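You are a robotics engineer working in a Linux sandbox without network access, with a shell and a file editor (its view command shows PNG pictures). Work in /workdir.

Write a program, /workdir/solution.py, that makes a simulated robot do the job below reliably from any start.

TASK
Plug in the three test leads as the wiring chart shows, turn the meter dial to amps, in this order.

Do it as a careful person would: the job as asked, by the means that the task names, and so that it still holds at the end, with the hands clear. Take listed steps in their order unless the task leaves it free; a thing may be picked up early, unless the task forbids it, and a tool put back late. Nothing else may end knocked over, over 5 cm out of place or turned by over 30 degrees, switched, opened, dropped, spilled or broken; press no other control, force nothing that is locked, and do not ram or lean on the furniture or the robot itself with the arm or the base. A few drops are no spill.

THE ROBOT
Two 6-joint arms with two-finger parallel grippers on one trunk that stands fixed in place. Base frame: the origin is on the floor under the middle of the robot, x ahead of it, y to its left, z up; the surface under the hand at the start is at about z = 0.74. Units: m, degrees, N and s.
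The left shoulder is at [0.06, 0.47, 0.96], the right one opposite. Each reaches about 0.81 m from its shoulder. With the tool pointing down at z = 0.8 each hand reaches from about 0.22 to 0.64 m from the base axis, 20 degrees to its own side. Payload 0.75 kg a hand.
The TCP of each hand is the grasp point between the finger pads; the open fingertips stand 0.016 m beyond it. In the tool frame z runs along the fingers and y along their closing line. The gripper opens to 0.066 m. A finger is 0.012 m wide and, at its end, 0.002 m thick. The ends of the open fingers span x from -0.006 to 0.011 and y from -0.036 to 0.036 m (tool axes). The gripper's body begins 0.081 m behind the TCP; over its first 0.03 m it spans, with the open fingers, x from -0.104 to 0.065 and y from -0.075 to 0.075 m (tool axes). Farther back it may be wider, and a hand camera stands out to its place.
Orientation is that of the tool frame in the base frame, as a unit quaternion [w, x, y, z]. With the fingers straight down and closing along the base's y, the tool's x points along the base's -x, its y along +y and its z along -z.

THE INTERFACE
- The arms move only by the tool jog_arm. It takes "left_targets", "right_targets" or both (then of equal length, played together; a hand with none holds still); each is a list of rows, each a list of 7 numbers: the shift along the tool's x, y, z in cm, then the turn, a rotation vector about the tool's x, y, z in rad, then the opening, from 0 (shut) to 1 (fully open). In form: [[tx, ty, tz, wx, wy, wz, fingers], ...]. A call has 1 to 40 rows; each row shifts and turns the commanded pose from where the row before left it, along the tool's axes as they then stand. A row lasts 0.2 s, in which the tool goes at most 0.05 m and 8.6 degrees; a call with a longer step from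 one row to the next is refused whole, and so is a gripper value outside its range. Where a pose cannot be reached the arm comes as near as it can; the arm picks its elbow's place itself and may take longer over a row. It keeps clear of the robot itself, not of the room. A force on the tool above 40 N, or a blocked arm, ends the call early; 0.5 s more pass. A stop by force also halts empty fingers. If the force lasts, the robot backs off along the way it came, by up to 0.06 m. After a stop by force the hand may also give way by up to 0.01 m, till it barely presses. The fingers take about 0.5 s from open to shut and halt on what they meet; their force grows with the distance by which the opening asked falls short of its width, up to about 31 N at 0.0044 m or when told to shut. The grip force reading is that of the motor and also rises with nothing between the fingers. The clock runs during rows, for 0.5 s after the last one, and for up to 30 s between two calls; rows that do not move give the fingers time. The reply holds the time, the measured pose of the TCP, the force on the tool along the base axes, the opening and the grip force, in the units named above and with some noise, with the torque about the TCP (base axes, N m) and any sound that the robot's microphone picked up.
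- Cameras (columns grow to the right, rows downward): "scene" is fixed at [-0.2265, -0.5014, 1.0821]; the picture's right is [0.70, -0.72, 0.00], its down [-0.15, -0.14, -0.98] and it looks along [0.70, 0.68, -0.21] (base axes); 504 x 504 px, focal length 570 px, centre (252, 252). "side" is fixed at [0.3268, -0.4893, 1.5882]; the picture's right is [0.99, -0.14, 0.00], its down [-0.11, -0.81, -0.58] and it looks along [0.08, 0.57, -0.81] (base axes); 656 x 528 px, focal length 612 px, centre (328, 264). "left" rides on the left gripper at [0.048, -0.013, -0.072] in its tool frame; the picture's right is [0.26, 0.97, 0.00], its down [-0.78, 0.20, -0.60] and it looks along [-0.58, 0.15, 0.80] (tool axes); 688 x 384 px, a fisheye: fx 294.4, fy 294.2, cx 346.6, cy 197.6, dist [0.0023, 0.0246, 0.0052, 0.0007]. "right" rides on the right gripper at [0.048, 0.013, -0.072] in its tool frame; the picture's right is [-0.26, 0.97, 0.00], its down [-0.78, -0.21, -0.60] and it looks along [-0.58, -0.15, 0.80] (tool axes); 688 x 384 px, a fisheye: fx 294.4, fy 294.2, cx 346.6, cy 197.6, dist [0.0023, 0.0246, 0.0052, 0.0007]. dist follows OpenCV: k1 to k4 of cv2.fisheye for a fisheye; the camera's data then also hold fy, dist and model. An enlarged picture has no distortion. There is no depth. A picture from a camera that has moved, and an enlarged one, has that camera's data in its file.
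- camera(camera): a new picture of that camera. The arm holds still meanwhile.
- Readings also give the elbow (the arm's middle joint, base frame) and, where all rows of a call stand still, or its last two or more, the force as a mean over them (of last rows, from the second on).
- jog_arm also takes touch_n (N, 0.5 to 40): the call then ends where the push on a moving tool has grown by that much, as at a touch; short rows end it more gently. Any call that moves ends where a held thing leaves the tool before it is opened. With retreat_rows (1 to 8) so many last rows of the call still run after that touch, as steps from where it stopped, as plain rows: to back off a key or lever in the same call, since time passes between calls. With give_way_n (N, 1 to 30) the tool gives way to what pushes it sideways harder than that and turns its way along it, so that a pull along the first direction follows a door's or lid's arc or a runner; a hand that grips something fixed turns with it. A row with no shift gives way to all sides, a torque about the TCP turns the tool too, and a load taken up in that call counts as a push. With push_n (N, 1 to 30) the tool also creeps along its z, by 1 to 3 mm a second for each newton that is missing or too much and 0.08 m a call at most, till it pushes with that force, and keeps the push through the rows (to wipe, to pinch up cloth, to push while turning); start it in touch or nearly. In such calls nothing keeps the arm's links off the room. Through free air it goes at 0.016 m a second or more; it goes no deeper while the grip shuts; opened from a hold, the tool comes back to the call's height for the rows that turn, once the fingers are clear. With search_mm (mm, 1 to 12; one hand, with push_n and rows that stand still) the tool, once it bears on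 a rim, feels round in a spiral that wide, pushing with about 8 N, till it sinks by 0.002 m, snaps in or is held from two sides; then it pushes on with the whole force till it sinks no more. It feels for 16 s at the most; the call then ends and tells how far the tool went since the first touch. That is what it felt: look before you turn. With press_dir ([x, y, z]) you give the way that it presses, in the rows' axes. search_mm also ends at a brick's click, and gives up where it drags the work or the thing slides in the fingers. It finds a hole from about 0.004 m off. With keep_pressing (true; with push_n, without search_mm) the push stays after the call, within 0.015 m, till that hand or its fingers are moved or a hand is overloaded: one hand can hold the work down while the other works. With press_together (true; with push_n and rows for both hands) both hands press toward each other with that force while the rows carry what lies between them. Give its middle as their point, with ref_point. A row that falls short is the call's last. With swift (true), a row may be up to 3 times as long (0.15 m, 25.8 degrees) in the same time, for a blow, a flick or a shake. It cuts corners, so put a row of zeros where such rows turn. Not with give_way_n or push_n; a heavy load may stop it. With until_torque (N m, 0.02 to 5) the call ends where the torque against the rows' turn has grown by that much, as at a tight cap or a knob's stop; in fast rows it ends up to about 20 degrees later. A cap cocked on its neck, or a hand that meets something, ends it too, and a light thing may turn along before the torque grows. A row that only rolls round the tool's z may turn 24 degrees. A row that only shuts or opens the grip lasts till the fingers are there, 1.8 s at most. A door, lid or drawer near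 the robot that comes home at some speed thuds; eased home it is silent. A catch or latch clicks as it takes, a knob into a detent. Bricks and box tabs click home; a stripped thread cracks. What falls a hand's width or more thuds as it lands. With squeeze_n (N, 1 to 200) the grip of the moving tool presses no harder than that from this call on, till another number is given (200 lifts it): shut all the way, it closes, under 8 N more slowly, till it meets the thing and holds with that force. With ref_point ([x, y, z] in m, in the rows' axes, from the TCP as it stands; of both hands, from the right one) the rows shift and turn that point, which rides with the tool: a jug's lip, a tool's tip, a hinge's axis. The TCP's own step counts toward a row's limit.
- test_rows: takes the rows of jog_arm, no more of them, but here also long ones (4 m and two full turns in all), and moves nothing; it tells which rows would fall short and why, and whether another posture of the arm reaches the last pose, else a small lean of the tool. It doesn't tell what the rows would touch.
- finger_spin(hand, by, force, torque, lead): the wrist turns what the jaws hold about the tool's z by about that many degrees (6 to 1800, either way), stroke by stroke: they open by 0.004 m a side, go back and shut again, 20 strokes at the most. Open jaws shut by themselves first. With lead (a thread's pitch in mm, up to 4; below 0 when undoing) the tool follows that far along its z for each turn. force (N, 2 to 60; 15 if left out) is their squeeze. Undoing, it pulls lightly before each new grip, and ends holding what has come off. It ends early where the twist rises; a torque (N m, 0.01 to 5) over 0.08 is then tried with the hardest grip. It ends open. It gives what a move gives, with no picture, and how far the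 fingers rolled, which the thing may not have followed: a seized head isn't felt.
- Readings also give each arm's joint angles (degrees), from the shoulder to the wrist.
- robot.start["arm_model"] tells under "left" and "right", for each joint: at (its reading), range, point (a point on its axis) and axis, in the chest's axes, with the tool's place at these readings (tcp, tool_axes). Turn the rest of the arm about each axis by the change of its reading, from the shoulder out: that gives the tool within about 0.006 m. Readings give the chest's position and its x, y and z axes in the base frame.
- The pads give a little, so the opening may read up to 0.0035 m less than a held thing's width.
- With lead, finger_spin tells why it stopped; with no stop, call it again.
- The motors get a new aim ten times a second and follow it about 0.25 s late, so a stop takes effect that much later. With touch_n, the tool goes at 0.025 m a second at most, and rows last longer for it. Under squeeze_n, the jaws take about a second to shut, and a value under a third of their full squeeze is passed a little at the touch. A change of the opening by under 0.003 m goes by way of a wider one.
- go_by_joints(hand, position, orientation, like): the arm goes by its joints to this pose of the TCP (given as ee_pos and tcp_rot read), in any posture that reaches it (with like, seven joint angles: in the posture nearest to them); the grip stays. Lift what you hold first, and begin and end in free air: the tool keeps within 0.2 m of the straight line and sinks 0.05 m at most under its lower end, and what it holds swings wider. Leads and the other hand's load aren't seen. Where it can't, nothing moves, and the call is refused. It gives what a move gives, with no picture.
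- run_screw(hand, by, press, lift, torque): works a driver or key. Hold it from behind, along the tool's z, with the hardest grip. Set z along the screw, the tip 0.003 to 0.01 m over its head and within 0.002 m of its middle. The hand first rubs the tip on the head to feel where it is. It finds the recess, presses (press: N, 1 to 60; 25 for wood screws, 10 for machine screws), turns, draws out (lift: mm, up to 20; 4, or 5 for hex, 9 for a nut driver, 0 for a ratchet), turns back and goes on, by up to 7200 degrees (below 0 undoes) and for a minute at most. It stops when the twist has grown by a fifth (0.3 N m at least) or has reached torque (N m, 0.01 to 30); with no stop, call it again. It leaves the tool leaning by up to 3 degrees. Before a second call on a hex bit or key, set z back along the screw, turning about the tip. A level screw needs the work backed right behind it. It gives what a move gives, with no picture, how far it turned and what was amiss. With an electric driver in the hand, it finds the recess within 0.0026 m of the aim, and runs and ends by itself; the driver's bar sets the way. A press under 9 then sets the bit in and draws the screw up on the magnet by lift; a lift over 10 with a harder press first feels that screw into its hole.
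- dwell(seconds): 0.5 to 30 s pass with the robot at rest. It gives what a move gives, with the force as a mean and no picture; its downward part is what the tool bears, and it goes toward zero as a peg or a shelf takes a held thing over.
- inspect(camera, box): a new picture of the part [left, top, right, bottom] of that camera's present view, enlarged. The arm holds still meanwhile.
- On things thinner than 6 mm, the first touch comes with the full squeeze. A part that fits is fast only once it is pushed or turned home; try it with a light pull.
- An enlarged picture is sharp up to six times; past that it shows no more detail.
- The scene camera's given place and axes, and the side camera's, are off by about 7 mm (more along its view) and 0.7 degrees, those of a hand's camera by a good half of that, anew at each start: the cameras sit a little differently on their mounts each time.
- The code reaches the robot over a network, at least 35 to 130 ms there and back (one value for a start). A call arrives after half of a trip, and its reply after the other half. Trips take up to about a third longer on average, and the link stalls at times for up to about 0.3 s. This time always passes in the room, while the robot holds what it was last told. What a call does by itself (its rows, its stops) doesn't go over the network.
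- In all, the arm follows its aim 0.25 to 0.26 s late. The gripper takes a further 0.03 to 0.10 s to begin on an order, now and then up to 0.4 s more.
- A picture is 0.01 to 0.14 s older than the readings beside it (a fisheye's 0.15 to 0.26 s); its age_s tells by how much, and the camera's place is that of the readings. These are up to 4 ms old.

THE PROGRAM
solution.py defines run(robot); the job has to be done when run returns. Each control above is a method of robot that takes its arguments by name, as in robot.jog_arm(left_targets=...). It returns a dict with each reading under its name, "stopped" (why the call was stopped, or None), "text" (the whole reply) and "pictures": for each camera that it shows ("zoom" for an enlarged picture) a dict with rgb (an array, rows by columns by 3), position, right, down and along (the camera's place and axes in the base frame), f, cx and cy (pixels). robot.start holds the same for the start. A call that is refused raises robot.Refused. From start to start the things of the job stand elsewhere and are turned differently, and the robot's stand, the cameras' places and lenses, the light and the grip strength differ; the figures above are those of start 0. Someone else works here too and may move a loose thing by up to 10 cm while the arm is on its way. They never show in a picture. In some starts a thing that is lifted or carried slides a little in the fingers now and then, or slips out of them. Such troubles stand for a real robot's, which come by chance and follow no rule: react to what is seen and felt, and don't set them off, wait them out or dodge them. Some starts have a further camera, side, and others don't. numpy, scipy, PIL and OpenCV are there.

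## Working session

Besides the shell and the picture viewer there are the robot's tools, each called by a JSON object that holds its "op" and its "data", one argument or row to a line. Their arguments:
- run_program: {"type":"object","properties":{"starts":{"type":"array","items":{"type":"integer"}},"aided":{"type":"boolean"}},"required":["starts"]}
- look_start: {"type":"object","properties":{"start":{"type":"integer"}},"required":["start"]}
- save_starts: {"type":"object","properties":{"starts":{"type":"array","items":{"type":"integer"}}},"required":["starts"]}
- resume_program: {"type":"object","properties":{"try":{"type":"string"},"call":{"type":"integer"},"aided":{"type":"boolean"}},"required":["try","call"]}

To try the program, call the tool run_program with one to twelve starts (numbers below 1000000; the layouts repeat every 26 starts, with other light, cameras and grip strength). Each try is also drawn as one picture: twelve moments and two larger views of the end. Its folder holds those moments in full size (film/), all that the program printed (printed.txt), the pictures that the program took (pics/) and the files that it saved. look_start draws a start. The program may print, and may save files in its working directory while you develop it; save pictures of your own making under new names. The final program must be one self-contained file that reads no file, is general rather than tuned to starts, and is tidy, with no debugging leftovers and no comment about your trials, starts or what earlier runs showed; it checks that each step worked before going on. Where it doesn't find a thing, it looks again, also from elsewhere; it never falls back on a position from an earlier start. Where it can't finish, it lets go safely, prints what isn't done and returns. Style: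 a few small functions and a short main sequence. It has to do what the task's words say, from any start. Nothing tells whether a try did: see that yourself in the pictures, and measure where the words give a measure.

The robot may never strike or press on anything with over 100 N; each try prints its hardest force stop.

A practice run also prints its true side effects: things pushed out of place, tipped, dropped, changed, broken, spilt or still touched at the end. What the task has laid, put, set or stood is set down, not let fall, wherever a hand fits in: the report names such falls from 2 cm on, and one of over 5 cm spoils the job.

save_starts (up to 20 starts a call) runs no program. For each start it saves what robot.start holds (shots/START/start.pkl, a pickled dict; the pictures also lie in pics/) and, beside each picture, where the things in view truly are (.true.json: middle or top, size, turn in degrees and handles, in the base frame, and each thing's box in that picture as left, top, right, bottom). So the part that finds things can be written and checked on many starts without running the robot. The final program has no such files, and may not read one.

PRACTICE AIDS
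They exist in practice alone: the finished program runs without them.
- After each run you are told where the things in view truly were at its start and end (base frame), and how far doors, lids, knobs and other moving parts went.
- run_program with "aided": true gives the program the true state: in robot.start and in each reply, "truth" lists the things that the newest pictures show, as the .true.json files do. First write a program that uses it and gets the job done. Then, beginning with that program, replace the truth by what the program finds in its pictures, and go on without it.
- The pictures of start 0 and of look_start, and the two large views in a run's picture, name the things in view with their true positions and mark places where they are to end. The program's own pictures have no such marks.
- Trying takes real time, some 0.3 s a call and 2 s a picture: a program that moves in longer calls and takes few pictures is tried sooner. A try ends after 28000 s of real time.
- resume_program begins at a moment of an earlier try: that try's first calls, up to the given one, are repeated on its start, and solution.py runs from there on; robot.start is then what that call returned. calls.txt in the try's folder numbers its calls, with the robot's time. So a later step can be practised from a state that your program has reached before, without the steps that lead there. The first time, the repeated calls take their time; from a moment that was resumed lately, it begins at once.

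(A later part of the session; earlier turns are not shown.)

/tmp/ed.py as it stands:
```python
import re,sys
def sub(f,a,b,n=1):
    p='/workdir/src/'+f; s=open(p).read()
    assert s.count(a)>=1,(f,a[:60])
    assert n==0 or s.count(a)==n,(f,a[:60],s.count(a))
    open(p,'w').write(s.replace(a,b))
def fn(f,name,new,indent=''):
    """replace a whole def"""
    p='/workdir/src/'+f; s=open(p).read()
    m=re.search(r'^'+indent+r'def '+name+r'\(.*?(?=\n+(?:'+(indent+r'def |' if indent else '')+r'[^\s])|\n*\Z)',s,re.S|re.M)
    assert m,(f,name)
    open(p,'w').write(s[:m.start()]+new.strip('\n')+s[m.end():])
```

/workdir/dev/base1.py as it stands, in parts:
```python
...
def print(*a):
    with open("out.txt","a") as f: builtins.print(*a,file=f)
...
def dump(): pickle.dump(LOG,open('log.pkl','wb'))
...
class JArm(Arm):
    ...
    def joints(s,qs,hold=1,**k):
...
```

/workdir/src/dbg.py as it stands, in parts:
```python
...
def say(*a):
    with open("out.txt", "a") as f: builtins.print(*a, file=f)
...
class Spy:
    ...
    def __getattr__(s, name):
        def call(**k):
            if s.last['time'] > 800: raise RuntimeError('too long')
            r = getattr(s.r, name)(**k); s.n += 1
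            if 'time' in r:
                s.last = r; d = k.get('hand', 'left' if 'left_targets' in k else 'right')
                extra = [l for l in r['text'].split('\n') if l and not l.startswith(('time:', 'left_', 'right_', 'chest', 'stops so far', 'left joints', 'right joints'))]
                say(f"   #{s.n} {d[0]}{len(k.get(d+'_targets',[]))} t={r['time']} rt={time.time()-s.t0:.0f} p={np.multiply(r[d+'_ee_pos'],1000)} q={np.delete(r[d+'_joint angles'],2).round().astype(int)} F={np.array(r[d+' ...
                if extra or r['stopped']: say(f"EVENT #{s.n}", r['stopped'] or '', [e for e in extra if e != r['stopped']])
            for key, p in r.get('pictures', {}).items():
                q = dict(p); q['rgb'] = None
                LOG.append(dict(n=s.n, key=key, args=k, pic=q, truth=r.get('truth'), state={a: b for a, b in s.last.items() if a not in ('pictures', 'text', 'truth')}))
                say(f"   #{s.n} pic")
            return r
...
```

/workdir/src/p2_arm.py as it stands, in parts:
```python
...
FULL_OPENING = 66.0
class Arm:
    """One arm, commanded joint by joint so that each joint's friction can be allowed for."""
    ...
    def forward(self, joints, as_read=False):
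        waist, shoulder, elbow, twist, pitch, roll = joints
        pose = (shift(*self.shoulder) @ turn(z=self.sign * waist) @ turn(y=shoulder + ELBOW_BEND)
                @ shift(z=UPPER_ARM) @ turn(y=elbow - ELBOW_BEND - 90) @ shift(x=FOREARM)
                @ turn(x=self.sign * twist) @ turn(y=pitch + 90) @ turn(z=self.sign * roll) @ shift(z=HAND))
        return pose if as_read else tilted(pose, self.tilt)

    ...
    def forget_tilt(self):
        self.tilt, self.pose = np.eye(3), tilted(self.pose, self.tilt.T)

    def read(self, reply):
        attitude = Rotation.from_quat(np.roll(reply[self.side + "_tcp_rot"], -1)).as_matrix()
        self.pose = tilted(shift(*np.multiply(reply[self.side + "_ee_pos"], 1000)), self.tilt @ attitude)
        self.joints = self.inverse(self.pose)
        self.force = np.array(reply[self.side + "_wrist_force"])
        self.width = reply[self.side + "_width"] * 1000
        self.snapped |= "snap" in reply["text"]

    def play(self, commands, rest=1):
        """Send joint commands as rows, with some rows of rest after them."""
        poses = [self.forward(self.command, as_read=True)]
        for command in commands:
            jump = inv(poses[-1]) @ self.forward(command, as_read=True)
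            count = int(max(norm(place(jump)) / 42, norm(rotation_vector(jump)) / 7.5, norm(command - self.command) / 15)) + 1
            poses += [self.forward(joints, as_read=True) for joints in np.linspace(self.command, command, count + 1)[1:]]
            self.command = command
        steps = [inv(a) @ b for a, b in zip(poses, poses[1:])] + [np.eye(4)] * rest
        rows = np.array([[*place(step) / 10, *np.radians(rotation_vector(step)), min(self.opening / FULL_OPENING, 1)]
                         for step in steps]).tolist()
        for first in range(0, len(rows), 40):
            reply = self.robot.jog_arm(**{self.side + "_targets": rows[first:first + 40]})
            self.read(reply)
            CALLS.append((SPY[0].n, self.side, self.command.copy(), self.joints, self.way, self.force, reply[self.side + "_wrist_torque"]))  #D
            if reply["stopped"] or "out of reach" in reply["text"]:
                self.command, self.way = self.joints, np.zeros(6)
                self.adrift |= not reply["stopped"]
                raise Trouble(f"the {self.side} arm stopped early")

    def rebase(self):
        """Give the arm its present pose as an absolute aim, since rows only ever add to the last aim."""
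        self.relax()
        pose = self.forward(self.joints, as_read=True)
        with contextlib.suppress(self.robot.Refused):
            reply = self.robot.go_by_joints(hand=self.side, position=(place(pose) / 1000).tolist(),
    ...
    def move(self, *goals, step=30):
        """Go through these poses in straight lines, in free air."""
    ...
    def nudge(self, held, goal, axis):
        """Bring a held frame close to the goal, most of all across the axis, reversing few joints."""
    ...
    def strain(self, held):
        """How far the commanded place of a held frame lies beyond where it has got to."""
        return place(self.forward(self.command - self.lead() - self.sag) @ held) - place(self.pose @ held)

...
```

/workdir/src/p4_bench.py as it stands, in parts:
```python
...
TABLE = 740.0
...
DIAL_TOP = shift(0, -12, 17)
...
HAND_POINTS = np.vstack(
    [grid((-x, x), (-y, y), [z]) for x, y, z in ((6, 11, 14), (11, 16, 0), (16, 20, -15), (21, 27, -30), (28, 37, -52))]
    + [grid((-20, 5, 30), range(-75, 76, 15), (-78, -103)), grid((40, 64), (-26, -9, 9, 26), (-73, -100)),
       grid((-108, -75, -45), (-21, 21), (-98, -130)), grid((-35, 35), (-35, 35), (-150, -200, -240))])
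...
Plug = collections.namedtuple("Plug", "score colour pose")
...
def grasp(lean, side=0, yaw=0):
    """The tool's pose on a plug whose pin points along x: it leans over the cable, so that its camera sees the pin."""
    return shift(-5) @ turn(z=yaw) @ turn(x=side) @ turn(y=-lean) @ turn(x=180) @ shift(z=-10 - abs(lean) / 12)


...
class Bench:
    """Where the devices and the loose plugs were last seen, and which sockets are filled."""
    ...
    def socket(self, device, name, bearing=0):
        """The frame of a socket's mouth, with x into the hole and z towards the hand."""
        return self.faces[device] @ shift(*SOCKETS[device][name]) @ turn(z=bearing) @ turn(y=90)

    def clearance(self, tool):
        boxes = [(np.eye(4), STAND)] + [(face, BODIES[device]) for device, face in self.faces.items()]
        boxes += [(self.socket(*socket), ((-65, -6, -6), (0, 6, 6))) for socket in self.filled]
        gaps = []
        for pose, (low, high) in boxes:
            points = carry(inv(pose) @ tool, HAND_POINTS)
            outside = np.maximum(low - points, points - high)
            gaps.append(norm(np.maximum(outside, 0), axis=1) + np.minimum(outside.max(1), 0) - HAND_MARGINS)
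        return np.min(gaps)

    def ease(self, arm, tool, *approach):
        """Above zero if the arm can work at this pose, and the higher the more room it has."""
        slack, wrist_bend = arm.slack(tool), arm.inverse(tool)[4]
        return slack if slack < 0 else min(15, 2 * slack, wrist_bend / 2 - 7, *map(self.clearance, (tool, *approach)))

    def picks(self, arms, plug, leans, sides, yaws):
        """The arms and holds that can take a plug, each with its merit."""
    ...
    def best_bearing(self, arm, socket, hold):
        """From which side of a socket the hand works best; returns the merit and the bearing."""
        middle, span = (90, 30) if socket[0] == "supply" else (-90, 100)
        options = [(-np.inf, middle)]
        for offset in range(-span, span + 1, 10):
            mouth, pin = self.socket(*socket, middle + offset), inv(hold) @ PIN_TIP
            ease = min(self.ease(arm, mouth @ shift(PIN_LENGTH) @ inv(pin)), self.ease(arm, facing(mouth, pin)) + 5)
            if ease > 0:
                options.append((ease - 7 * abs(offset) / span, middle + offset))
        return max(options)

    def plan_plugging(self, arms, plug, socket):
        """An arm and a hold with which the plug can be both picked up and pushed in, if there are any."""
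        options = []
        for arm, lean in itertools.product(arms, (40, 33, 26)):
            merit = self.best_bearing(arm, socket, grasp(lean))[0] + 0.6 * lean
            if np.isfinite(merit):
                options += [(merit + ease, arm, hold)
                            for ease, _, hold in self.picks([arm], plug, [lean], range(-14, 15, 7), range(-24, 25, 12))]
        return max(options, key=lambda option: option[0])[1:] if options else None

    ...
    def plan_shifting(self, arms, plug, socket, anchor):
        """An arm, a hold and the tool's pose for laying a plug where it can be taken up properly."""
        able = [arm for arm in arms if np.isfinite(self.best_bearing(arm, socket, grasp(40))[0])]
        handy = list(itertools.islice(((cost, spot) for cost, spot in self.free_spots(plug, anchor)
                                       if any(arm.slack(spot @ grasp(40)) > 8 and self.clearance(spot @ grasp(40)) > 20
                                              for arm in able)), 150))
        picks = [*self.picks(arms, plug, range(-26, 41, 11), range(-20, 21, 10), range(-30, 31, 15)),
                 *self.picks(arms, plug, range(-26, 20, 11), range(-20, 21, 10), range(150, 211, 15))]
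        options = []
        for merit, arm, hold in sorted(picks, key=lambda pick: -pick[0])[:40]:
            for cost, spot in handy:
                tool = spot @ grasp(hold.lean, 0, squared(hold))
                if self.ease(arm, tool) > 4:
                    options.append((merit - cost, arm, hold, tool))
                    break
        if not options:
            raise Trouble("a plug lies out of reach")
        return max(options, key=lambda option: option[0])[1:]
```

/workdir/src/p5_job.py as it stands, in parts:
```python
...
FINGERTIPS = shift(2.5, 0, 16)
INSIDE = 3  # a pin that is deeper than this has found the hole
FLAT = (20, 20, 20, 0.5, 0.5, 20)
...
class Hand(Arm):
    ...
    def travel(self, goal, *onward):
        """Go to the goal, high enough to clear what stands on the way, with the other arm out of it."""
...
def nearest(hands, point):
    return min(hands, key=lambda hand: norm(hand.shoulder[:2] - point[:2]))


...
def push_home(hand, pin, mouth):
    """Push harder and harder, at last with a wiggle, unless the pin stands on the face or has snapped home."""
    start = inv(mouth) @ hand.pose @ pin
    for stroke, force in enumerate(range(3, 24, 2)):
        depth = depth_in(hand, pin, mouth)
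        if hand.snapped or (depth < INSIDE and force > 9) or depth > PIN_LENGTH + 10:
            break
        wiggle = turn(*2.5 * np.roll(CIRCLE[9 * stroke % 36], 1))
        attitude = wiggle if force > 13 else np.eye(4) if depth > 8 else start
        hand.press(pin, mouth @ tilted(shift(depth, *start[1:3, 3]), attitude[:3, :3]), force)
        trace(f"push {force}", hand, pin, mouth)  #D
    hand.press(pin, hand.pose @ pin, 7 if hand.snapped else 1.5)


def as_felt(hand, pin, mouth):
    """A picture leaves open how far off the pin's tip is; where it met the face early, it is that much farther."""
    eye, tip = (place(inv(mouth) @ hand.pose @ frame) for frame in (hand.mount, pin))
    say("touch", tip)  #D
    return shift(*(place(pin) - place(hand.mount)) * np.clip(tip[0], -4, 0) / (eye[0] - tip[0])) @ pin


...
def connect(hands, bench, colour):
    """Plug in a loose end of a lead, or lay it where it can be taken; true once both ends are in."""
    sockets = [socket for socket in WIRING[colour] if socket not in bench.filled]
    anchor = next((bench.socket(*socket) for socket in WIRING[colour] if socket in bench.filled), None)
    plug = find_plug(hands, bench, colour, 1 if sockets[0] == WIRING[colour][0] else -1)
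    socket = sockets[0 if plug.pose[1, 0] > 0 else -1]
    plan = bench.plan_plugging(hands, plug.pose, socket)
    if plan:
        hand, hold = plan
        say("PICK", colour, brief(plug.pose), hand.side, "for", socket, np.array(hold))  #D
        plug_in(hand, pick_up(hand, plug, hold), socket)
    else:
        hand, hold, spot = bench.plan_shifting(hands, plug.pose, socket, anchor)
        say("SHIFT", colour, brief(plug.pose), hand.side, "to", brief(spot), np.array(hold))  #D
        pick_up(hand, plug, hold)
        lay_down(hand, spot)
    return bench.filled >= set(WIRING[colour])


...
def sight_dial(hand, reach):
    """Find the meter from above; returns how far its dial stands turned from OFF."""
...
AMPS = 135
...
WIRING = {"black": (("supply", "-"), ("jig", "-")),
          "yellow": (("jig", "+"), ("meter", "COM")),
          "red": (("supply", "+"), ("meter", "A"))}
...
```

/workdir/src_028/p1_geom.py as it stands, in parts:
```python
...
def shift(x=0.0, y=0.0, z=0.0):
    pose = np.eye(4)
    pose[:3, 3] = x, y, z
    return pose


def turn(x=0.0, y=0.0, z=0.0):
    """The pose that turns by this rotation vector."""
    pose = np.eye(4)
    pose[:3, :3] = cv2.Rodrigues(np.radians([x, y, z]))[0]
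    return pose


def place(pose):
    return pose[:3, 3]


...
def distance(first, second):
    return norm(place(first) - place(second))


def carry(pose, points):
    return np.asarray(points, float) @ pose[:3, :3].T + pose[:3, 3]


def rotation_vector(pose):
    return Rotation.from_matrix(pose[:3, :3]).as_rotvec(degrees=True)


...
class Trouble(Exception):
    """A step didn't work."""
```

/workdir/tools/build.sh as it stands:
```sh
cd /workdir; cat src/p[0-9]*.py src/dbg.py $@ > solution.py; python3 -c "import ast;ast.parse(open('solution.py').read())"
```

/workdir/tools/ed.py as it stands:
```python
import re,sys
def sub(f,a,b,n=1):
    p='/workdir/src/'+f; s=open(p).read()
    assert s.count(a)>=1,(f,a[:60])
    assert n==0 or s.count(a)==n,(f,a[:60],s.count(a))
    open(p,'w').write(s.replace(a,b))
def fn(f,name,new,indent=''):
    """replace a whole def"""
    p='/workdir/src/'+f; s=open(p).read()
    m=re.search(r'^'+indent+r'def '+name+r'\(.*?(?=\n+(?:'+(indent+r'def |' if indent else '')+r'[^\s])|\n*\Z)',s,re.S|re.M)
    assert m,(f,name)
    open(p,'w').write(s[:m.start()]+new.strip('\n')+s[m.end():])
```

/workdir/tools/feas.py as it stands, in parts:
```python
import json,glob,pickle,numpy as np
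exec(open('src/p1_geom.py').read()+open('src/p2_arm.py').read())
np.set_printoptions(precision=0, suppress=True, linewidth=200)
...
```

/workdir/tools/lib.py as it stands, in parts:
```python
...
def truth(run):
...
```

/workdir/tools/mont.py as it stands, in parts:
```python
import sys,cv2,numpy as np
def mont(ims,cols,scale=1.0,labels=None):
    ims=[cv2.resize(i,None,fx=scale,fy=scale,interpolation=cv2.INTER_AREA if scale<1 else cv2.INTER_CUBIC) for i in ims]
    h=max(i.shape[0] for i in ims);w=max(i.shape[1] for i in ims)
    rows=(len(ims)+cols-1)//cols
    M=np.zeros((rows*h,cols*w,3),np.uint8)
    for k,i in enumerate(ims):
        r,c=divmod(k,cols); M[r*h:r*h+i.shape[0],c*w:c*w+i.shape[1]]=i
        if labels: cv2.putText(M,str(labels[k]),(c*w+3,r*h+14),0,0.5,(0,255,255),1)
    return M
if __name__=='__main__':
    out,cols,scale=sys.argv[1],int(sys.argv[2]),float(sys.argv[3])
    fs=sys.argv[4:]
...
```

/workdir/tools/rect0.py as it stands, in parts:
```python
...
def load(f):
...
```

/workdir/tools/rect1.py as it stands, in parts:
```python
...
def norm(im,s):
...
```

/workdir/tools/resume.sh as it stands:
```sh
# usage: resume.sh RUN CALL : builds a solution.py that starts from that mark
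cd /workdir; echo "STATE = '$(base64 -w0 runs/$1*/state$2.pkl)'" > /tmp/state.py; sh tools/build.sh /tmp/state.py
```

```bash
cd /workdir && cp -r src src_031 && cp tools/ed.py /tmp/ed.py && cat > /tmp/e1.py <<'E'
from ed import *
fn('p5_job.py','turn_dial','''
def turn_dial(hands, bench):
    """Push the tail of the dial's bar round with shut fingers; true if the dial then points at amps.

    The hand leans in from the side without leads and doesn't roll, so that it can't wind one up.
    """
    hand = nearest(hands, place(bench.faces["meter"]))

    def finger(bearing, angle, radius, height):
        top = bench.faces["meter"] @ DIAL_TOP @ shift(*carry(turn(z=-angle), (radius, 7, height)))
        return top @ turn(z=bearing) @ turn(y=215) @ inv(FINGERTIPS)

    bearing = max(range(-40, 21, 5), key=lambda bearing: bench.ease(hand, finger(bearing, 0, 40, 50)) + bearing / 6)
    hand.opening = 0.5
    hand.travel(finger(bearing, 0, 45, 50))
    angle = sight_dial(hand, 60)
    if angle < AMPS - 5:
        hand.move(finger(bearing, angle - 30, 16, 12), finger(bearing, angle - 30, 14, -2), step=10)
        say("at dial", bearing, place(inv(bench.faces["meter"] @ DIAL_TOP) @ hand.pose @ FINGERTIPS), hand.joints.round())  #D
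        for turned in np.arange(AMPS + 6, angle - 30, -15)[::-1]:
            hand.nudge(FINGERTIPS, finger(bearing, turned, 14, -5) @ FINGERTIPS, np.zeros(3))
            say("  turn", turned, place(turn(z=turned) @ inv(bench.faces["meter"] @ DIAL_TOP) @ hand.pose @ FINGERTIPS), hand.strain(FINGERTIPS), hand.force)  #D
        hand.move(finger(bearing, AMPS - 25, 15, 10), finger(bearing, 0, 45, 50), step=10)
        angle = sight_dial(hand, 40)
    hand.forget_tilt()
    return angle >= AMPS - 5
''')
E
cd /tmp && python3 e1.py && cd /workdir && sh tools/resume.sh 031_start14 345
```

```text
(no output)
```

{"op": "resume_program", "data": {
  "try": "031_start14",
  "call": 345,
  "aided": true
}}

```text
start 14: the program ran to its end; ended at 493 s after 0 calls; force stops 1, the hardest at 40 N; side effects: none; picture: runs/032_start14/film.png
truly, at the start (base frame, m): red test lead middle [0.286, 0.112, 0.743]; red banana plug middle [0.255, 0.372, 0.746], turned -56.0 degrees; red banana plug middle [0.318, -0.148, 0.746], turned -110.0 degrees; yellow test lead middle [0.286, 0.052, 0.745]; yellow banana plug middle [0.314, 0.241, 0.746], turned -62.0 degrees; yellow banana plug middle [0.265, -0.14, 0.746], turned -104.0 degrees; black test lead middle [0.462, 0.203, 0.743]; black banana plug middle [0.51, 0.415, 0.746], turned -89.0 degrees; black banana plug middle [0.416, -0.009, 0.746], turned -125.0 degrees; meter dial middle [0.54, -0.069, 0.782], turned to 0.0 degrees (shut 0.0, open 135.0); bench supply middle [0.579, 0.278, 0.81], turned -96.0 degrees; orange multimeter middle [0.552, -0.072, 0.758], turned -105.0 degrees; test jig middle [0.522, 0.11, 0.759], turned -81.0 degrees; teal microscope camera middle [0.303, 0.498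, 0.759], turned -84.0 degrees; eyepiece middle [0.438, 0.522, 0.764], turned -90.0 degrees; rubber eye cup middle [0.372, 0.522, 0.747], turned -90.0 degrees
truly, at the end (base frame, m): red test lead middle [0.434, 0.12, 0.781]; red banana plug middle [0.473, 0.258, 0.782], turned 83.0 degrees; red banana plug middle [0.493, -0.03, 0.789], turned 165.0 degrees; yellow test lead middle [0.51, -0.001, 0.882]; yellow banana plug middle [0.483, 0.084, 0.781], turned 18.0 degrees; yellow banana plug middle [0.486, -0.055, 0.789], turned 76.0 degrees; black test lead middle [0.441, 0.23, 0.779]; black banana plug middle [0.479, 0.318, 0.782], turned 84.0 degrees; black banana plug middle [0.477, 0.123, 0.781], turned -172.0 degrees; meter dial middle [0.54, -0.069, 0.782], turned to 0.0 degrees (shut 0.0, open 135.0); orange multimeter middle [0.552, -0.072, 0.758], turned -105.0 degrees; test jig middle [0.522, 0.11, 0.759], turned -81.0 degrees; teal microscope camera middle [0.303, 0.498, 0.759], turned -84.0 degrees; bench supply middle [0.579, 0.278, 0.81], turned -96.0 degrees; rubber eye cup middle [0.372, 0.522, 0.747], turned -90.0 degrees; red column knob middle [0.303, 0.567, 0.748], turned -90.0 degrees
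truly, parts that move: meter dial turns from 0 (shut) to 135 (open) degrees: 0 at the start, 0 to 0 on the way, 0 at the end
```

```bash
cd /workdir && cat runs/032*/out.txt; grep -n "AMPS = \|^WIRING" src/*.py
```

```text
MARK 345 t 492.8
CRASH s, bench, colour) for colour in WIRING) and persist(turn_dial, hands, bench):
       ~~~^^^^^^^^^^^^^^^^^^^^^^^^^^^^^^^^^^^^^^^^^^^^^^^^^^^^^^^^^^^^^
  File "solution.py", line 1031, in <genexpr>
    if all(persist(connect, hands, bench, colour) for colour in WIRING) and persist(turn_dial, hands, bench):
           ~~~~~~~^^^^^^^^^^^^^^^^^^^^^^^^^^^^^^^
  File "solution.py", line 1014, in persist
    if step(hands, bench, *details):
       ~~~~^^^^^^^^^^^^^^^^^^^^^^^^
  File "solution.py", line 920, in connect
    plug = find_plug(hands, bench, colour, 1 if sockets[0] == WIRING[colour][0] else -1)
                                                ~~~~~~~^^^
IndexError: list index out of range

END t 492.8 rt 0
src/p5_job.py:394:AMPS = 135
src/p5_job.py:396:WIRING = {"black": (("supply", "-"), ("jig", "-")),
```

```bash
cd /workdir && cat > /tmp/e2.py <<'E'
from ed import *
sub('p5_job.py','''    anchor = next((bench.socket''','''    if not sockets:
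        return True
    anchor = next((bench.socket''')
fn('p2_arm.py','play','''
    def play(self, commands, rest=1):
        """Send joint commands as rows, with some rows of rest after them."""
        path = [self.command]
        for command in commands:
            jump = inv(self.forward(path[-1])) @ self.forward(command)
            count = int(max(norm(place(jump)) / 42, norm(rotation_vector(jump)) / 7.5, norm(command - path[-1]) / 15)) + 1
            path += list(np.linspace(path[-1], command, count + 1)[1:])
        path = path[1:] + path[-1:] * rest
        while path:
            poses = [self.forward(joints, as_read=True) for joints in [self.command] + path[:40]]
            rows = [[*place(step) / 10, *np.radians(rotation_vector(step)), min(self.opening / FULL_OPENING, 1)]
                    for step in inv(poses[:-1]) @ poses[1:]]
            reply = self.robot.jog_arm(**{self.side + "_targets": np.array(rows).tolist()})
            self.read(reply)
            self.command, done = path[len(rows) - 1], len(rows)
            CALLS.append((SPY[0].n, self.side, self.command.copy(), self.joints, self.way, self.force, reply[self.side + "_wrist_torque"]))  #D
            if self.opening > 0 and "left the tool" in (reply["stopped"] or ""):  # Open fingers merely brushed something.
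                self.command, done = self.joints, np.argmin(norm(path[:40] - self.joints, axis=1))
            elif reply["stopped"] or "out of reach" in reply["text"]:
                self.command, self.way = self.joints, np.zeros(6)
                self.adrift |= not reply["stopped"]
                raise Trouble(f"the {self.side} arm stopped early")
            path = path[done:]
''','    ')
sub('p5_job.py','INSIDE = 3 ','INSIDE = 5 ')
sub('p5_job.py','depth < INSIDE and force > 9','depth < INSIDE and force > 11')
sub('p5_job.py','''where it met the face early, it is that much farther."""''','''the depth at which it met the face tells."""''')
sub('p5_job.py','''np.clip(tip[0], -4, 0) / (eye''','''np.interp(tip[0], (-4, 0, 1, 4), (-4, 0, 0, 3)) / (eye''')
sub('p4_bench.py','''((-65, -6, -6), (0, 6, 6))''','''((-65, -2, -2), (0, 2, 2))''')
sub('p4_bench.py','''        gaps = []
''','''        gaps = [np.where(HAND_POINTS[:, 2] < -60, carry(tool, HAND_POINTS)[:, 2] - TABLE, np.inf)]
''')
sub('p4_bench.py','''else (-90, 100)''','''else (-90, 50)''')
sub('p4_bench.py','''ease - 7 * abs(offset) / span''','''ease - 5 * abs(offset) / span''')
fn('p4_bench.py','plan_plugging','''
    def good_enough(self, arms, socket):
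        """The merit that a way of plugging in needs; it falls with each try."""
        best = max(self.best_bearing(arm, socket, grasp(40))[0] for arm in arms)
        return min(7, best - 3) - 2 * sum(self.tried.values())

    def plan_plugging(self, arms, plug, socket):
        """An arm and a hold with which the plug can be both picked up and pushed in, if there are any."""
        options, needed = [], self.good_enough(arms, socket)
        for arm, lean in itertools.product(arms, (40, 33, 26)):
            merit = self.best_bearing(arm, socket, grasp(lean))[0]
            if merit > needed:
                options += [(merit + 0.6 * lean + ease, arm, hold)
                            for ease, _, hold in self.picks([arm], plug, [lean], range(-14, 15, 7), range(-24, 25, 12))]
        return max(options, key=lambda option: option[0])[1:] if options else None
''','    ')
sub('p4_bench.py','''if np.isfinite(self.best_bearing(arm, socket, grasp(40))[0])]''','''if self.best_bearing(arm, socket, grasp(40))[0] > self.good_enough(arms, socket)]''')
E
cd /tmp && python3 e2.py && cd /workdir && sh tools/resume.sh 031_start14 345
```

```text
(no output)
```

{"op": "resume_program", "data": {
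  "try": "031_start14",
  "call": 345,
  "aided": true
}}

```text
start 14: the program ran to its end; ended at 520 s after 18 calls; force stops 0; side effects: none; picture: runs/033_start14/film.png
truly, at the start (base frame, m): red test lead middle [0.286, 0.112, 0.743]; red banana plug middle [0.255, 0.372, 0.746], turned -56.0 degrees; red banana plug middle [0.318, -0.148, 0.746], turned -110.0 degrees; yellow test lead middle [0.286, 0.052, 0.745]; yellow banana plug middle [0.314, 0.241, 0.746], turned -62.0 degrees; yellow banana plug middle [0.265, -0.14, 0.746], turned -104.0 degrees; black test lead middle [0.462, 0.203, 0.743]; black banana plug middle [0.51, 0.415, 0.746], turned -89.0 degrees; black banana plug middle [0.416, -0.009, 0.746], turned -125.0 degrees; meter dial middle [0.54, -0.069, 0.782], turned to 0.0 degrees (shut 0.0, open 135.0); bench supply middle [0.579, 0.278, 0.81], turned -96.0 degrees; orange multimeter middle [0.552, -0.072, 0.758], turned -105.0 degrees; test jig middle [0.522, 0.11, 0.759], turned -81.0 degrees; teal microscope camera middle [0.303, 0.498, 0.759], turned -84.0 degrees; eyepiece middle [0.438, 0.522, 0.764], turned -90.0 degrees; rubber eye cup middle [0.372, 0.522, 0.747], turned -90.0 degrees
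truly, at the end (base frame, m): red test lead middle [0.434, 0.12, 0.781]; red banana plug middle [0.473, 0.258, 0.782], turned 83.0 degrees; red banana plug middle [0.493, -0.028, 0.789], turned 165.0 degrees; yellow test lead middle [0.511, -0.001, 0.882]; yellow banana plug middle [0.483, 0.084, 0.781], turned 18.0 degrees; yellow banana plug middle [0.487, -0.054, 0.789], turned 76.0 degrees; black test lead middle [0.441, 0.23, 0.779]; black banana plug middle [0.479, 0.318, 0.782], turned 84.0 degrees; black banana plug middle [0.477, 0.123, 0.781], turned -172.0 degrees; meter dial middle [0.541, -0.068, 0.782], turned to 134.6 degrees (shut 0.0, open 135.0); teal microscope camera middle [0.303, 0.498, 0.759], turned -84.0 degrees; rubber eye cup middle [0.372, 0.522, 0.747], turned -90.0 degrees; red column knob middle [0.303, 0.567, 0.748], turned -90.0 degrees; eyepiece middle [0.438, 0.522, 0.764], turned -90.0 degrees; rubber eye cup middle [0.372, 0.592, 0.747], turned -90.0 degrees; short spacer middle [0.303, 0.636, 0.751], turned -97.0 degrees
truly, parts that move: meter dial turns from 0 (shut) to 135 (open) degrees: 0 at the start, 0 to 135 on the way, 134.6 at the end
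All three leads are plugged in, and the dial points at amps.
```

```bash
cd /workdir && grep -v "^   " runs/033*/out.txt | cut -c1-200
```

```text
MARK 345 t 492.8
MARK 345 t 492.8
MARK 345 t 492.8
MARK 345 t 492.8
dial 0.56 moved [ 14.1   3.5 -13.3] [ 0.7 -0.8 -2.5] angle 9.703846663484513e-15
at dial 20 [ 7.8 10.1 -3. ] [28. 57. 55. 37. 58. 97.]
  turn -24.0 [11.2  8.6 -4.2] [-1.2 -3.  -0.8] [3.9 1.6 2.4]
  turn -9.0 [15.4  4.9 -5.2] [ 1.  -1.9 -0.4] [-6.4 -2.3  2.5]
  turn 6.0 [16.3  8.  -5.5] [1.  0.5 0.1] [-15.5  -8.3   2.5]
  turn 21.0 [14.7 10.1 -4.3] [-0.9  2.9 -0.5] [-12.3  -6.5   2.6]
EVENT #353  ['heard: click']
  turn 36.0 [13.1  6.6 -5.9] [-1.4  2.   0.4] [ 2.3 -0.6  2. ]
  turn 51.0 [14.4  8.8 -5.8] [-1.5  3.8  1.1] [-9.8 -6.4  2.5]
  turn 66.0 [16.3  4.3 -6.1] [1.  1.5 2.2] [-11.7  -7.2   2.5]
EVENT #356  ['heard: click']
  turn 81.0 [15.6  7.  -5. ] [2.7 1.3 2.2] [-16.1  -9.3   2.4]
  turn 96.0 [10.5  7.  -4.6] [-0.5  2.7  1.8] [-14.3 -10.    3.9]
  turn 111.0 [15.3  5.8 -4.4] [-0.2  1.   1.2] [-14.4  -8.4   3.9]
EVENT #359  ['heard: click']
  turn 126.0 [14.9  5.9 -5.4] [-0.5 -0.4  1.5] [3.5 0.1 3.2]
  turn 141.0 [14.1  8.7 -5.6] [1.2 0.2 2.1] [-5.6 -5.6  3.1]
dial 0.62 moved [-0.7  0.2  0.9] [ 0.  -0.2  0. ] angle 135.0
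ALL DONE
END t 519.6 rt 39
```

```bash
cd /workdir && cat > tools/plan.py <<'E'
from lib import *
class R: start=pickle.load(open('shots/0/start.pkl','rb'))
A=[Arm(R,'left'),Arm(R,'right')]
def layout(s):
    T=[]
    for d in glob.glob('shots/*'):
        if int(d.split('/')[1])%26==s:
            for f in glob.glob(d+'/pics/*.true.json'):
                X=json.load(open(f)); T+=X if isinstance(X,list) else X.get('things',X)
    os.makedirs('/tmp/lay',exist_ok=True); pickle.dump(T,open('/tmp/lay/truth.pkl','wb')); return truth('/tmp/lay')
for n in (map(int,sys.argv[1:]) if sys.argv[1:] else range(26)):
    F,PL=layout(n); b=Bench(); b.faces=F; b.plugs=[Plug(0,c,p) for c,p in PL]; out=[]; t=time.time()
    if len(F)<3: print(n,'faces missing'); continue
    for c in WIRING:
        for k,s in enumerate(WIRING[c]):
            ps=[p for cc,p in PL if cc==c and (p[1,0]>0)==(k==0)]
            if not ps: out.append('?'); b.filled.add(s); continue
            pl=b.plan_plugging(A,ps[0],s)
            if pl: out.append("%s%d,%d,%d m%d b%d"%(pl[0].side[0],*pl[1],*b.best_bearing(pl[0],s,grasp(pl[1].lean))))
            else:
                try:
                    a,h,T=b.plan_shifting(A,ps[0],s,b.socket(*WIRING[c][0]) if k else None); out.append("SHIFT %s%d,%d,%d d%d %s"%(a.side[0],*h,distance(T,ps[0]),[round(max(-9,b.best_bearing(x,s,grasp(40))[0])) for x in A]))
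                except Trouble: out.append('NONE')
            b.filled.add(s)
    print(n,round(time.time()-t),' | '.join(out))
E
python3 tools/plan.py
```

```text
0 1 l40,0,-24 m8 b60 | l40,0,12 m10 b-70 | l40,0,0 m10 b-80 | r26,14,24 m11 b-90 | l40,0,0 m9 b60 | r40,0,0 m6 b-90
1 1 l40,0,-24 m12 b80 | l40,0,0 m11 b-80 | l40,0,0 m12 b-90 | r40,0,0 m11 b-100 | l40,7,24 m12 b80 | r40,-7,-24 m8 b-120
2 2 l40,0,0 m14 b90 | SHIFT r-26,0,0 d259 [10, 6] | SHIFT l18,0,0 d246 [2, 10] | r26,14,24 m11 b-90 | l40,14,24 m14 b90 | r40,-14,-24 m8 b-120
3 1 l40,-14,-24 m10 b70 | r40,0,12 m11 b-100 | r40,0,-12 m9 b-100 | r40,0,0 m10 b-100 | l40,7,12 m11 b80 | r40,-14,-24 m8 b-120
4 1 l40,0,0 m12 b80 | r40,0,12 m7 b-80 | l40,0,0 m10 b-100 | r40,0,-12 m12 b-90 | l40,14,24 m13 b90 | r40,-14,-24 m7 b-100
5 faces missing
6 1 l40,0,-12 m14 b90 | r40,0,12 m12 b-90 | r40,0,24 m12 b-90 | r40,0,0 m12 b-90 | l40,7,24 m12 b100 | r40,0,-12 m8 b-110
7 2 l40,-14,-24 m12 b80 | l40,0,24 m10 b-110 | l33,0,-24 m0 b-120 | SHIFT r-26,0,-15 d237 [-9, 12] | l40,0,0 m13 b90 | r40,0,0 m7 b-100
8 1 l40,0,-12 m10 b70 | l40,0,12 m10 b-70 | l40,0,0 m10 b-70 | l40,0,0 m8 b-90 | l40,7,24 m10 b70 | r40,0,-24 m6 b-90
9 1 l40,-14,-24 m14 b90 | l40,0,0 m10 b-110 | SHIFT l29,0,0 d149 [-1, 7] | r40,0,0 m12 b-90 | l40,0,0 m14 b90 | r40,0,0 m8 b-110
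10 faces missing
11 1 l40,-14,-24 m12 b80 | r40,0,12 m10 b-70 | r40,-14,0 m12 b-90 | r40,0,0 m12 b-90 | l40,7,24 m14 b90 | r40,0,0 m8 b-120
12 1 l40,0,-24 m11 b80 | r40,0,0 m12 b-90 | l40,-7,-24 m9 b-100 | r26,14,24 m11 b-90 | l40,7,24 m12 b80 | r40,0,0 m8 b-110
13 faces missing
14 1 SHIFT l-26,0,0 d131 [9, -9] | l26,0,0 m11 b-90 | l40,0,0 m12 b-90 | r40,0,-12 m12 b-90 | l40,0,24 m9 b60 | r40,0,0 m6 b-90
15 1 l40,-7,-24 m10 b70 | SHIFT r7,0,0 d121 [10, 6] | l40,0,0 m7 b-80 | r40,0,0 m11 b-100 | l40,0,12 m12 b80 | r40,0,0 m8 b-120
16 faces missing
17 1 l33,-14,-24 m7 b90 | r40,7,24 m10 b-70 | r40,0,0 m11 b-80 | r40,0,0 m11 b-100 | l40,0,0 m14 b90 | r40,0,0 m8 b-120
18 faces missing
19 1 l40,0,-24 m12 b80 | r40,0,12 m8 b-70 | l40,0,0 m12 b-90 | r40,0,0 m12 b-90 | l40,0,0 m12 b80 | r40,0,-12 m8 b-110
20 1 l40,-14,-24 m11 b80 | r40,0,0 m10 b-110 | r40,0,24 m7 b-100 | r40,0,0 m11 b-100 | l40,0,0 m12 b80 | r40,0,-24 m8 b-120
21 faces missing
22 1 l40,0,-24 m13 b90 | r40,0,0 m12 b-90 | r40,0,24 m10 b-100 | r40,0,0 m12 b-90 | l40,7,24 m14 b90 | r40,0,-24 m7 b-100
23 1 l40,-14,-24 m14 b90 | r40,0,0 m11 b-90 | SHIFT l7,0,0 d98 [-3, 11] | r40,0,0 m10 b-110 | l40,14,24 m14 b90 | r40,-7,-12 m8 b-120
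24 1 l40,-14,-24 m12 b80 | r40,0,12 m10 b-90 | r40,0,-24 m10 b-100 | r40,0,12 m10 b-110 | l40,0,0 m13 b90 | r40,0,0 m8 b-120
25 2 SHIFT l-26,-10,0 d175 [11, -9] | r40,0,12 m10 b-110 | SHIFT l7,0,0 d111 [-9, 5] | r40,0,0 m10 b-110 | l40,0,-12 m12 b80 | r40,0,0 m8 b-120
```

```bash
cd /workdir && sed -i "s/\['time'\] > 800/['time'] > 950/" src/dbg.py && sh tools/build.sh
```

```text
(no output)
```

{"op": "run_program", "data": {
  "starts": [26,28,33,35,41,51]
}}

```text
start 26: the program ran to its end; ended at 476 s after 308 calls; force stops 0; side effects: none; picture: runs/034_start26/film.png
truly, at the start (base frame, m): red test lead middle [0.312, 0.105, 0.743]; red banana plug middle [0.323, 0.367, 0.746], turned -87.0 degrees; red banana plug middle [0.301, -0.157, 0.746], turned -109.0 degrees; yellow test lead middle [0.389, 0.172, 0.743]; yellow banana plug middle [0.388, 0.369, 0.746], turned -72.0 degrees; yellow banana plug middle [0.391, -0.025, 0.746], turned -103.0 degrees; black test lead middle [0.432, 0.073, 0.743]; black banana plug middle [0.468, 0.288, 0.746], turned 102.0 degrees; black banana plug middle [0.367, -0.134, 0.746], turned 59.0 degrees; meter dial middle [0.58, -0.086, 0.782], turned to 0.0 degrees (shut 0.0, open 135.0); test jig middle [0.567, 0.085, 0.759], turned -103.0 degrees; bench supply middle [0.59, 0.278, 0.81], turned -96.0 degrees; orange multimeter middle [0.591, -0.089, 0.758], turned -102.0 degrees; teal microscope camera middle [0.353, 0.448, 0.759], turned -84.0 degrees; rubber eye cup middle [0.422, 0.472, 0.747], turned -90.0 degrees
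truly, at the end (base frame, m): red test lead middle [0.467, 0.11, 0.781]; red banana plug middle [0.485, 0.259, 0.782], turned 84.0 degrees; red banana plug middle [0.53, -0.049, 0.79], turned 168.0 degrees; yellow test lead middle [0.544, -0.004, 0.889]; yellow banana plug middle [0.522, 0.075, 0.782], turned -4.0 degrees; yellow banana plug middle [0.525, -0.075, 0.789], turned 168.0 degrees; black test lead middle [0.496, 0.217, 0.779]; black banana plug middle [0.491, 0.318, 0.782], turned 84.0 degrees; black banana plug middle [0.531, 0.114, 0.781], turned 164.0 degrees; meter dial middle [0.58, -0.086, 0.782], turned to 134.1 degrees (shut 0.0, open 135.0); teal microscope camera middle [0.353, 0.448, 0.759], turned -84.0 degrees; red column knob middle [0.353, 0.517, 0.748], turned -90.0 degrees; rubber eye cup middle [0.422, 0.472, 0.747], turned -90.0 degrees; short spacer middle [0.353, 0.586, 0.751], turned -97.0 degrees; rubber eye cup middle [0.422, 0.542, 0.747], turned -90.0 degrees; eyepiece middle [0.488, 0.472, 0.764], turned -90.0 degrees
truly, parts that move: meter dial turns from 0 (shut) to 135 (open) degrees: 0 at the start, 0 to 135 on the way, 134.1 at the end
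All three leads are plugged in, and the dial points at amps.

start 28: the program ran to its end; ended at 952 s after 489 calls; force stops 0; side effects: none; picture: runs/034_start28/film.png
truly, at the start (base frame, m): red test lead middle [0.229, 0.015, 0.743]; red banana plug middle [0.223, 0.277, 0.746], turned -83.0 degrees; red banana plug middle [0.234, -0.247, 0.746], turned -105.0 degrees; yellow test lead middle [0.37, 0.144, 0.743]; yellow banana plug middle [0.383, 0.34, 0.746], turned -75.0 degrees; yellow banana plug middle [0.359, -0.053, 0.746], turned -155.0 degrees; black test lead middle [0.368, -0.02, 0.743]; black banana plug middle [0.294, 0.185, 0.746], turned -153.0 degrees; black banana plug middle [0.423, -0.23, 0.746], turned 24.0 degrees; meter dial middle [0.521, -0.107, 0.782], turned to 0.0 degrees (shut 0.0, open 135.0); orange multimeter middle [0.533, -0.107, 0.758], turned -91.0 degrees; test jig middle [0.597, 0.026, 0.759], turned -77.0 degrees; teal microscope camera middle [0.303, 0.398, 0.759], turned -84.0 degrees; bench supply middle [0.656, 0.252, 0.81], turned -63.0 degrees; eyepiece middle [0.438, 0.422, 0.764], turned -90.0 degrees; rubber eye cup middle [0.372, 0.422, 0.747], turned -90.0 degrees
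truly, at the end (base frame, m): red test lead middle [0.229, 0.015, 0.743]; red banana plug middle [0.223, 0.277, 0.746], turned -83.0 degrees; red banana plug middle [0.234, -0.247, 0.746], turned -105.0 degrees; yellow test lead middle [0.561, -0.061, 0.8]; yellow banana plug middle [0.596, -0.044, 0.752], turned 159.0 degrees; yellow banana plug middle [0.465, -0.106, 0.789], turned 59.0 degrees; black test lead middle [0.517, 0.082, 0.79]; black banana plug middle [0.55, 0.232, 0.782], turned -47.0 degrees; black banana plug middle [0.552, 0.037, 0.781], turned 81.0 degrees; meter dial middle [0.521, -0.107, 0.782], turned to 0.0 degrees (shut 0.0, open 135.0); teal microscope camera middle [0.303, 0.398, 0.759], turned -84.0 degrees; rubber eye cup middle [0.372, 0.422, 0.747], turned -90.0 degrees; eyepiece middle [0.438, 0.422, 0.764], turned -90.0 degrees; red column knob middle [0.303, 0.467, 0.748], turned -90.0 degrees; rubber eye cup middle [0.372, 0.492, 0.747], turned -90.0 degrees; eyepiece middle [0.438, 0.492, 0.764], turned -90.0 degrees
truly, parts that move: meter dial turns from 0 (shut) to 135 (open) degrees: 0 at the start, 0 to 0 on the way, 0 at the end
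Trying again: the plug isn't in the fingers
Trying again: the plug didn't go into jig +
Trying again: the yellow plug isn't where it was seen
Trying again: a plug lies out of reach

start 33: the program ran to its end; ended at 499 s after 339 calls; force stops 0; side effects: none; picture: runs/034_start33/film.png
truly, at the start (base frame, m): red test lead middle [0.316, 0.098, 0.743]; red banana plug middle [0.303, 0.359, 0.746], turned -82.0 degrees; red banana plug middle [0.328, -0.164, 0.746], turned -103.0 degrees; yellow test lead middle [0.449, 0.2, 0.743]; yellow banana plug middle [0.418, 0.394, 0.746], turned -61.0 degrees; yellow banana plug middle [0.468, 0.004, 0.746], turned -85.0 degrees; black test lead middle [0.443, 0.09, 0.744]; black banana plug middle [0.464, 0.305, 0.746], turned -63.0 degrees; black banana plug middle [0.406, -0.123, 0.746], turned 178.0 degrees; meter dial middle [0.567, -0.128, 0.782], turned to 0.0 degrees (shut 0.0, open 135.0); bench supply middle [0.597, 0.271, 0.81], turned -72.0 degrees; teal microscope camera middle [0.353, 0.448, 0.759], turned -84.0 degrees; test jig middle [0.578, 0.089, 0.759], turned -55.0 degrees; rubber eye cup middle [0.422, 0.472, 0.747], turned -90.0 degrees; eyepiece middle [0.488, 0.472, 0.764], turned -90.0 degrees; red column knob middle [0.353, 0.517, 0.748], turned -90.0 degrees
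truly, at the end (base frame, m): red test lead middle [0.468, 0.054, 0.777]; red banana plug middle [0.509, 0.21, 0.782], turned -53.0 degrees; red banana plug middle [0.518, -0.089, 0.789], turned 156.0 degrees; yellow test lead middle [0.533, -0.017, 0.791]; yellow banana plug middle [0.555, 0.049, 0.781], turned 3.0 degrees; yellow banana plug middle [0.513, -0.114, 0.789], turned -104.0 degrees; black test lead middle [0.478, 0.167, 0.78]; black banana plug middle [0.49, 0.267, 0.782], turned 107.0 degrees; black banana plug middle [0.532, 0.081, 0.781], turned -165.0 degrees; meter dial middle [0.567, -0.127, 0.782], turned to 134.0 degrees (shut 0.0, open 135.0); teal microscope camera middle [0.353, 0.448, 0.759], turned -84.0 degrees; red column knob middle [0.353, 0.517, 0.748], turned -90.0 degrees; rubber eye cup middle [0.422, 0.472, 0.747], turned -90.0 degrees; short spacer middle [0.353, 0.585, 0.751], turned -97.0 degrees; rubber eye cup middle [0.422, 0.542, 0.747], turned -90.0 degrees; eyepiece middle [0.488, 0.472, 0.764], turned -90.0 degrees
truly, parts that move: meter dial turns from 0 (shut) to 135 (open) degrees: 0 at the start, 0 to 135 on the way, 134 at the end
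All three leads are plugged in, and the dial points at amps.

start 35: the program ran to its end; ended at 471 s after 350 calls; force stops 0; side effects: none; picture: runs/034_start35/film.png
truly, at the start (base frame, m): red test lead middle [0.329, 0.057, 0.743]; red banana plug middle [0.298, 0.316, 0.746], turned -140.0 degrees; red banana plug middle [0.368, -0.203, 0.746], turned -35.0 degrees; yellow test lead middle [0.353, 0.043, 0.744]; yellow banana plug middle [0.369, 0.239, 0.746], turned -43.0 degrees; yellow banana plug middle [0.324, -0.152, 0.746], turned -136.0 degrees; black test lead middle [0.389, 0.094, 0.743]; black banana plug middle [0.406, 0.31, 0.746], turned -83.0 degrees; black banana plug middle [0.373, -0.123, 0.746], turned -116.0 degrees; meter dial middle [0.536, -0.131, 0.782], turned to 0.0 degrees (shut 0.0, open 135.0); orange multimeter middle [0.547, -0.134, 0.758], turned -103.0 degrees; bench supply middle [0.561, 0.243, 0.81], turned -59.0 degrees; test jig middle [0.573, 0.037, 0.759], turned -63.0 degrees; teal microscope camera middle [0.303, 0.398, 0.759], turned -84.0 degrees
truly, at the end (base frame, m): red test lead middle [0.428, 0.031, 0.774]; red banana plug middle [0.488, 0.164, 0.782], turned -52.0 degrees; red banana plug middle [0.487, -0.094, 0.789], turned 150.0 degrees; yellow test lead middle [0.555, -0.057, 0.849]; yellow banana plug middle [0.544, 0.001, 0.781], turned 15.0 degrees; yellow banana plug middle [0.481, -0.119, 0.789], turned -103.0 degrees; black test lead middle [0.459, 0.111, 0.781]; black banana plug middle [0.456, 0.215, 0.782], turned -51.0 degrees; black banana plug middle [0.527, 0.037, 0.781], turned -173.0 degrees; meter dial middle [0.535, -0.131, 0.782], turned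 to 135.0 degrees (shut 0.0, open 135.0); teal microscope camera middle [0.303, 0.398, 0.759], turned -84.0 degrees; red column knob middle [0.303, 0.467, 0.748], turned -90.0 degrees; rubber eye cup middle [0.372, 0.422, 0.747], turned -90.0 degrees; short spacer middle [0.303, 0.535, 0.751], turned -97.0 degrees; rubber eye cup middle [0.372, 0.492, 0.747], turned -90.0 degrees; eyepiece middle [0.438, 0.422, 0.764], turned -90.0 degrees
truly, parts that move: meter dial turns from 0 (shut) to 135 (open) degrees: 0 at the start, 0 to 135 on the way, 135 at the end
All three leads are plugged in, and the dial points at amps.

start 41: the program ran to its end; ended at 462 s after 345 calls; force stops 0; side effects: none; picture: runs/034_start41/film.png
truly, at the start (base frame, m): red test lead middle [0.28, -0.052, 0.743]; red banana plug middle [0.268, 0.209, 0.746], turned -82.0 degrees; red banana plug middle [0.291, -0.314, 0.746], turned -104.0 degrees; yellow test lead middle [0.33, 0.022, 0.743]; yellow banana plug middle [0.347, 0.218, 0.746], turned -78.0 degrees; yellow banana plug middle [0.313, -0.174, 0.746], turned -108.0 degrees; black test lead middle [0.402, 0.012, 0.743]; black banana plug middle [0.44, 0.226, 0.746], turned -87.0 degrees; black banana plug middle [0.365, -0.201, 0.746], turned -122.0 degrees; meter dial middle [0.522, -0.174, 0.782], turned to 0.0 degrees (shut 0.0, open 135.0); orange multimeter middle [0.534, -0.174, 0.758], turned -89.0 degrees; bench supply middle [0.59, 0.171, 0.81], turned -90.0 degrees; teal microscope camera middle [0.303, 0.348, 0.759], turned -84.0 degrees; test jig middle [0.572, -0.027, 0.759], turned -118.0 degrees; rubber eye cup middle [0.372, 0.372, 0.747], turned -90.0 degrees
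truly, at the end (base frame, m): red test lead middle [0.435, -0.004, 0.782]; red banana plug middle [0.487, 0.14, 0.782], turned 87.0 degrees; red banana plug middle [0.465, -0.15, 0.79], turned 158.0 degrees; yellow test lead middle [0.511, -0.111, 0.888]; yellow banana plug middle [0.526, -0.025, 0.781], turned -19.0 degrees; yellow banana plug middle [0.466, -0.176, 0.79], turned -178.0 degrees; black test lead middle [0.483, 0.104, 0.779]; black banana plug middle [0.487, 0.2, 0.782], turned 89.0 degrees; black banana plug middle [0.545, 0.01, 0.781], turned 171.0 degrees; meter dial middle [0.522, -0.174, 0.782], turned to 134.8 degrees (shut 0.0, open 135.0); teal microscope camera middle [0.303, 0.348, 0.759], turned -84.0 degrees; red column knob middle [0.303, 0.417, 0.748], turned -90.0 degrees; short spacer middle [0.303, 0.485, 0.751], turned -97.0 degrees; rubber eye cup middle [0.372, 0.372, 0.747], turned -90.0 degrees; rubber eye cup middle [0.372, 0.442, 0.747], turned -90.0 degrees; long spacer middle [0.303, 0.555, 0.76], turned -85.0 degrees
truly, parts that move: meter dial turns from 0 (shut) to 135 (open) degrees: 0 at the start, 0 to 135 on the way, 134.8 at the end
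All three leads are plugged in, and the dial points at amps.

start 51: the program ran to its end; ended at 951 s after 661 calls; force stops 0; side effects: meter dial is still touched; picture: runs/034_start51/film.png
truly, at the start (base frame, m): red test lead middle [0.372, -0.007, 0.743]; red banana plug middle [0.449, 0.244, 0.746], turned 155.0 degrees; red banana plug middle [0.329, -0.266, 0.746], turned 126.0 degrees; yellow test lead middle [0.375, 0.009, 0.743]; yellow banana plug middle [0.398, 0.205, 0.746], turned -79.0 degrees; yellow banana plug middle [0.351, -0.187, 0.746], turned -110.0 degrees; black test lead middle [0.482, -0.028, 0.743]; black banana plug middle [0.513, 0.187, 0.746], turned -85.0 degrees; black banana plug middle [0.452, -0.243, 0.746], turned -120.0 degrees; meter dial middle [0.596, -0.254, 0.782], turned to 0.0 degrees (shut 0.0, open 135.0); teal microscope camera middle [0.353, 0.298, 0.759], turned -84.0 degrees; bench supply middle [0.603, 0.082, 0.81], turned -95.0 degrees; orange multimeter middle [0.608, -0.254, 0.758], turned -87.0 degrees; test jig middle [0.557, -0.079, 0.759], turned -68.0 degrees; rubber eye cup middle [0.422, 0.322, 0.747], turned -90.0 degrees
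truly, at the end (base frame, m): red test lead middle [0.469, -0.082, 0.777]; red banana plug middle [0.498, 0.061, 0.782], turned 85.0 degrees; red banana plug middle [0.54, -0.23, 0.789], turned -108.0 degrees; yellow test lead middle [0.525, -0.164, 0.808]; yellow banana plug middle [0.526, -0.113, 0.781], turned 72.0 degrees; yellow banana plug middle [0.54, -0.256, 0.789], turned -178.0 degrees; black test lead middle [0.442, 0.03, 0.777]; black banana plug middle [0.502, 0.121, 0.782], turned 84.0 degrees; black banana plug middle [0.511, -0.075, 0.781], turned -168.0 degrees; meter dial middle [0.596, -0.254, 0.782], turned to 3.5 degrees (shut 0.0, open 135.0); orange multimeter middle [0.608, -0.253, 0.758], turned -87.0 degrees; test jig middle [0.558, -0.079, 0.759], turned -68.0 degrees; wiring chart middle [0.822, -0.146, 0.873], turned -92.0 degrees; short spacer middle [0.353, 0.435, 0.751], turned -97.0 degrees; red column knob middle [0.353, 0.367, 0.748], turned -90.0 degrees; teal microscope camera middle [0.353, 0.298, 0.759], turned -84.0 degrees
truly, parts that move: meter dial turns from 0 (shut) to 135 (open) degrees: 0 at the start, 0 to 3.5 on the way, 3.5 at the end
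Trying again: the right arm stopped early
Trying again: the plug isn't in the fingers
Trying again: the plug didn't go into jig +
```

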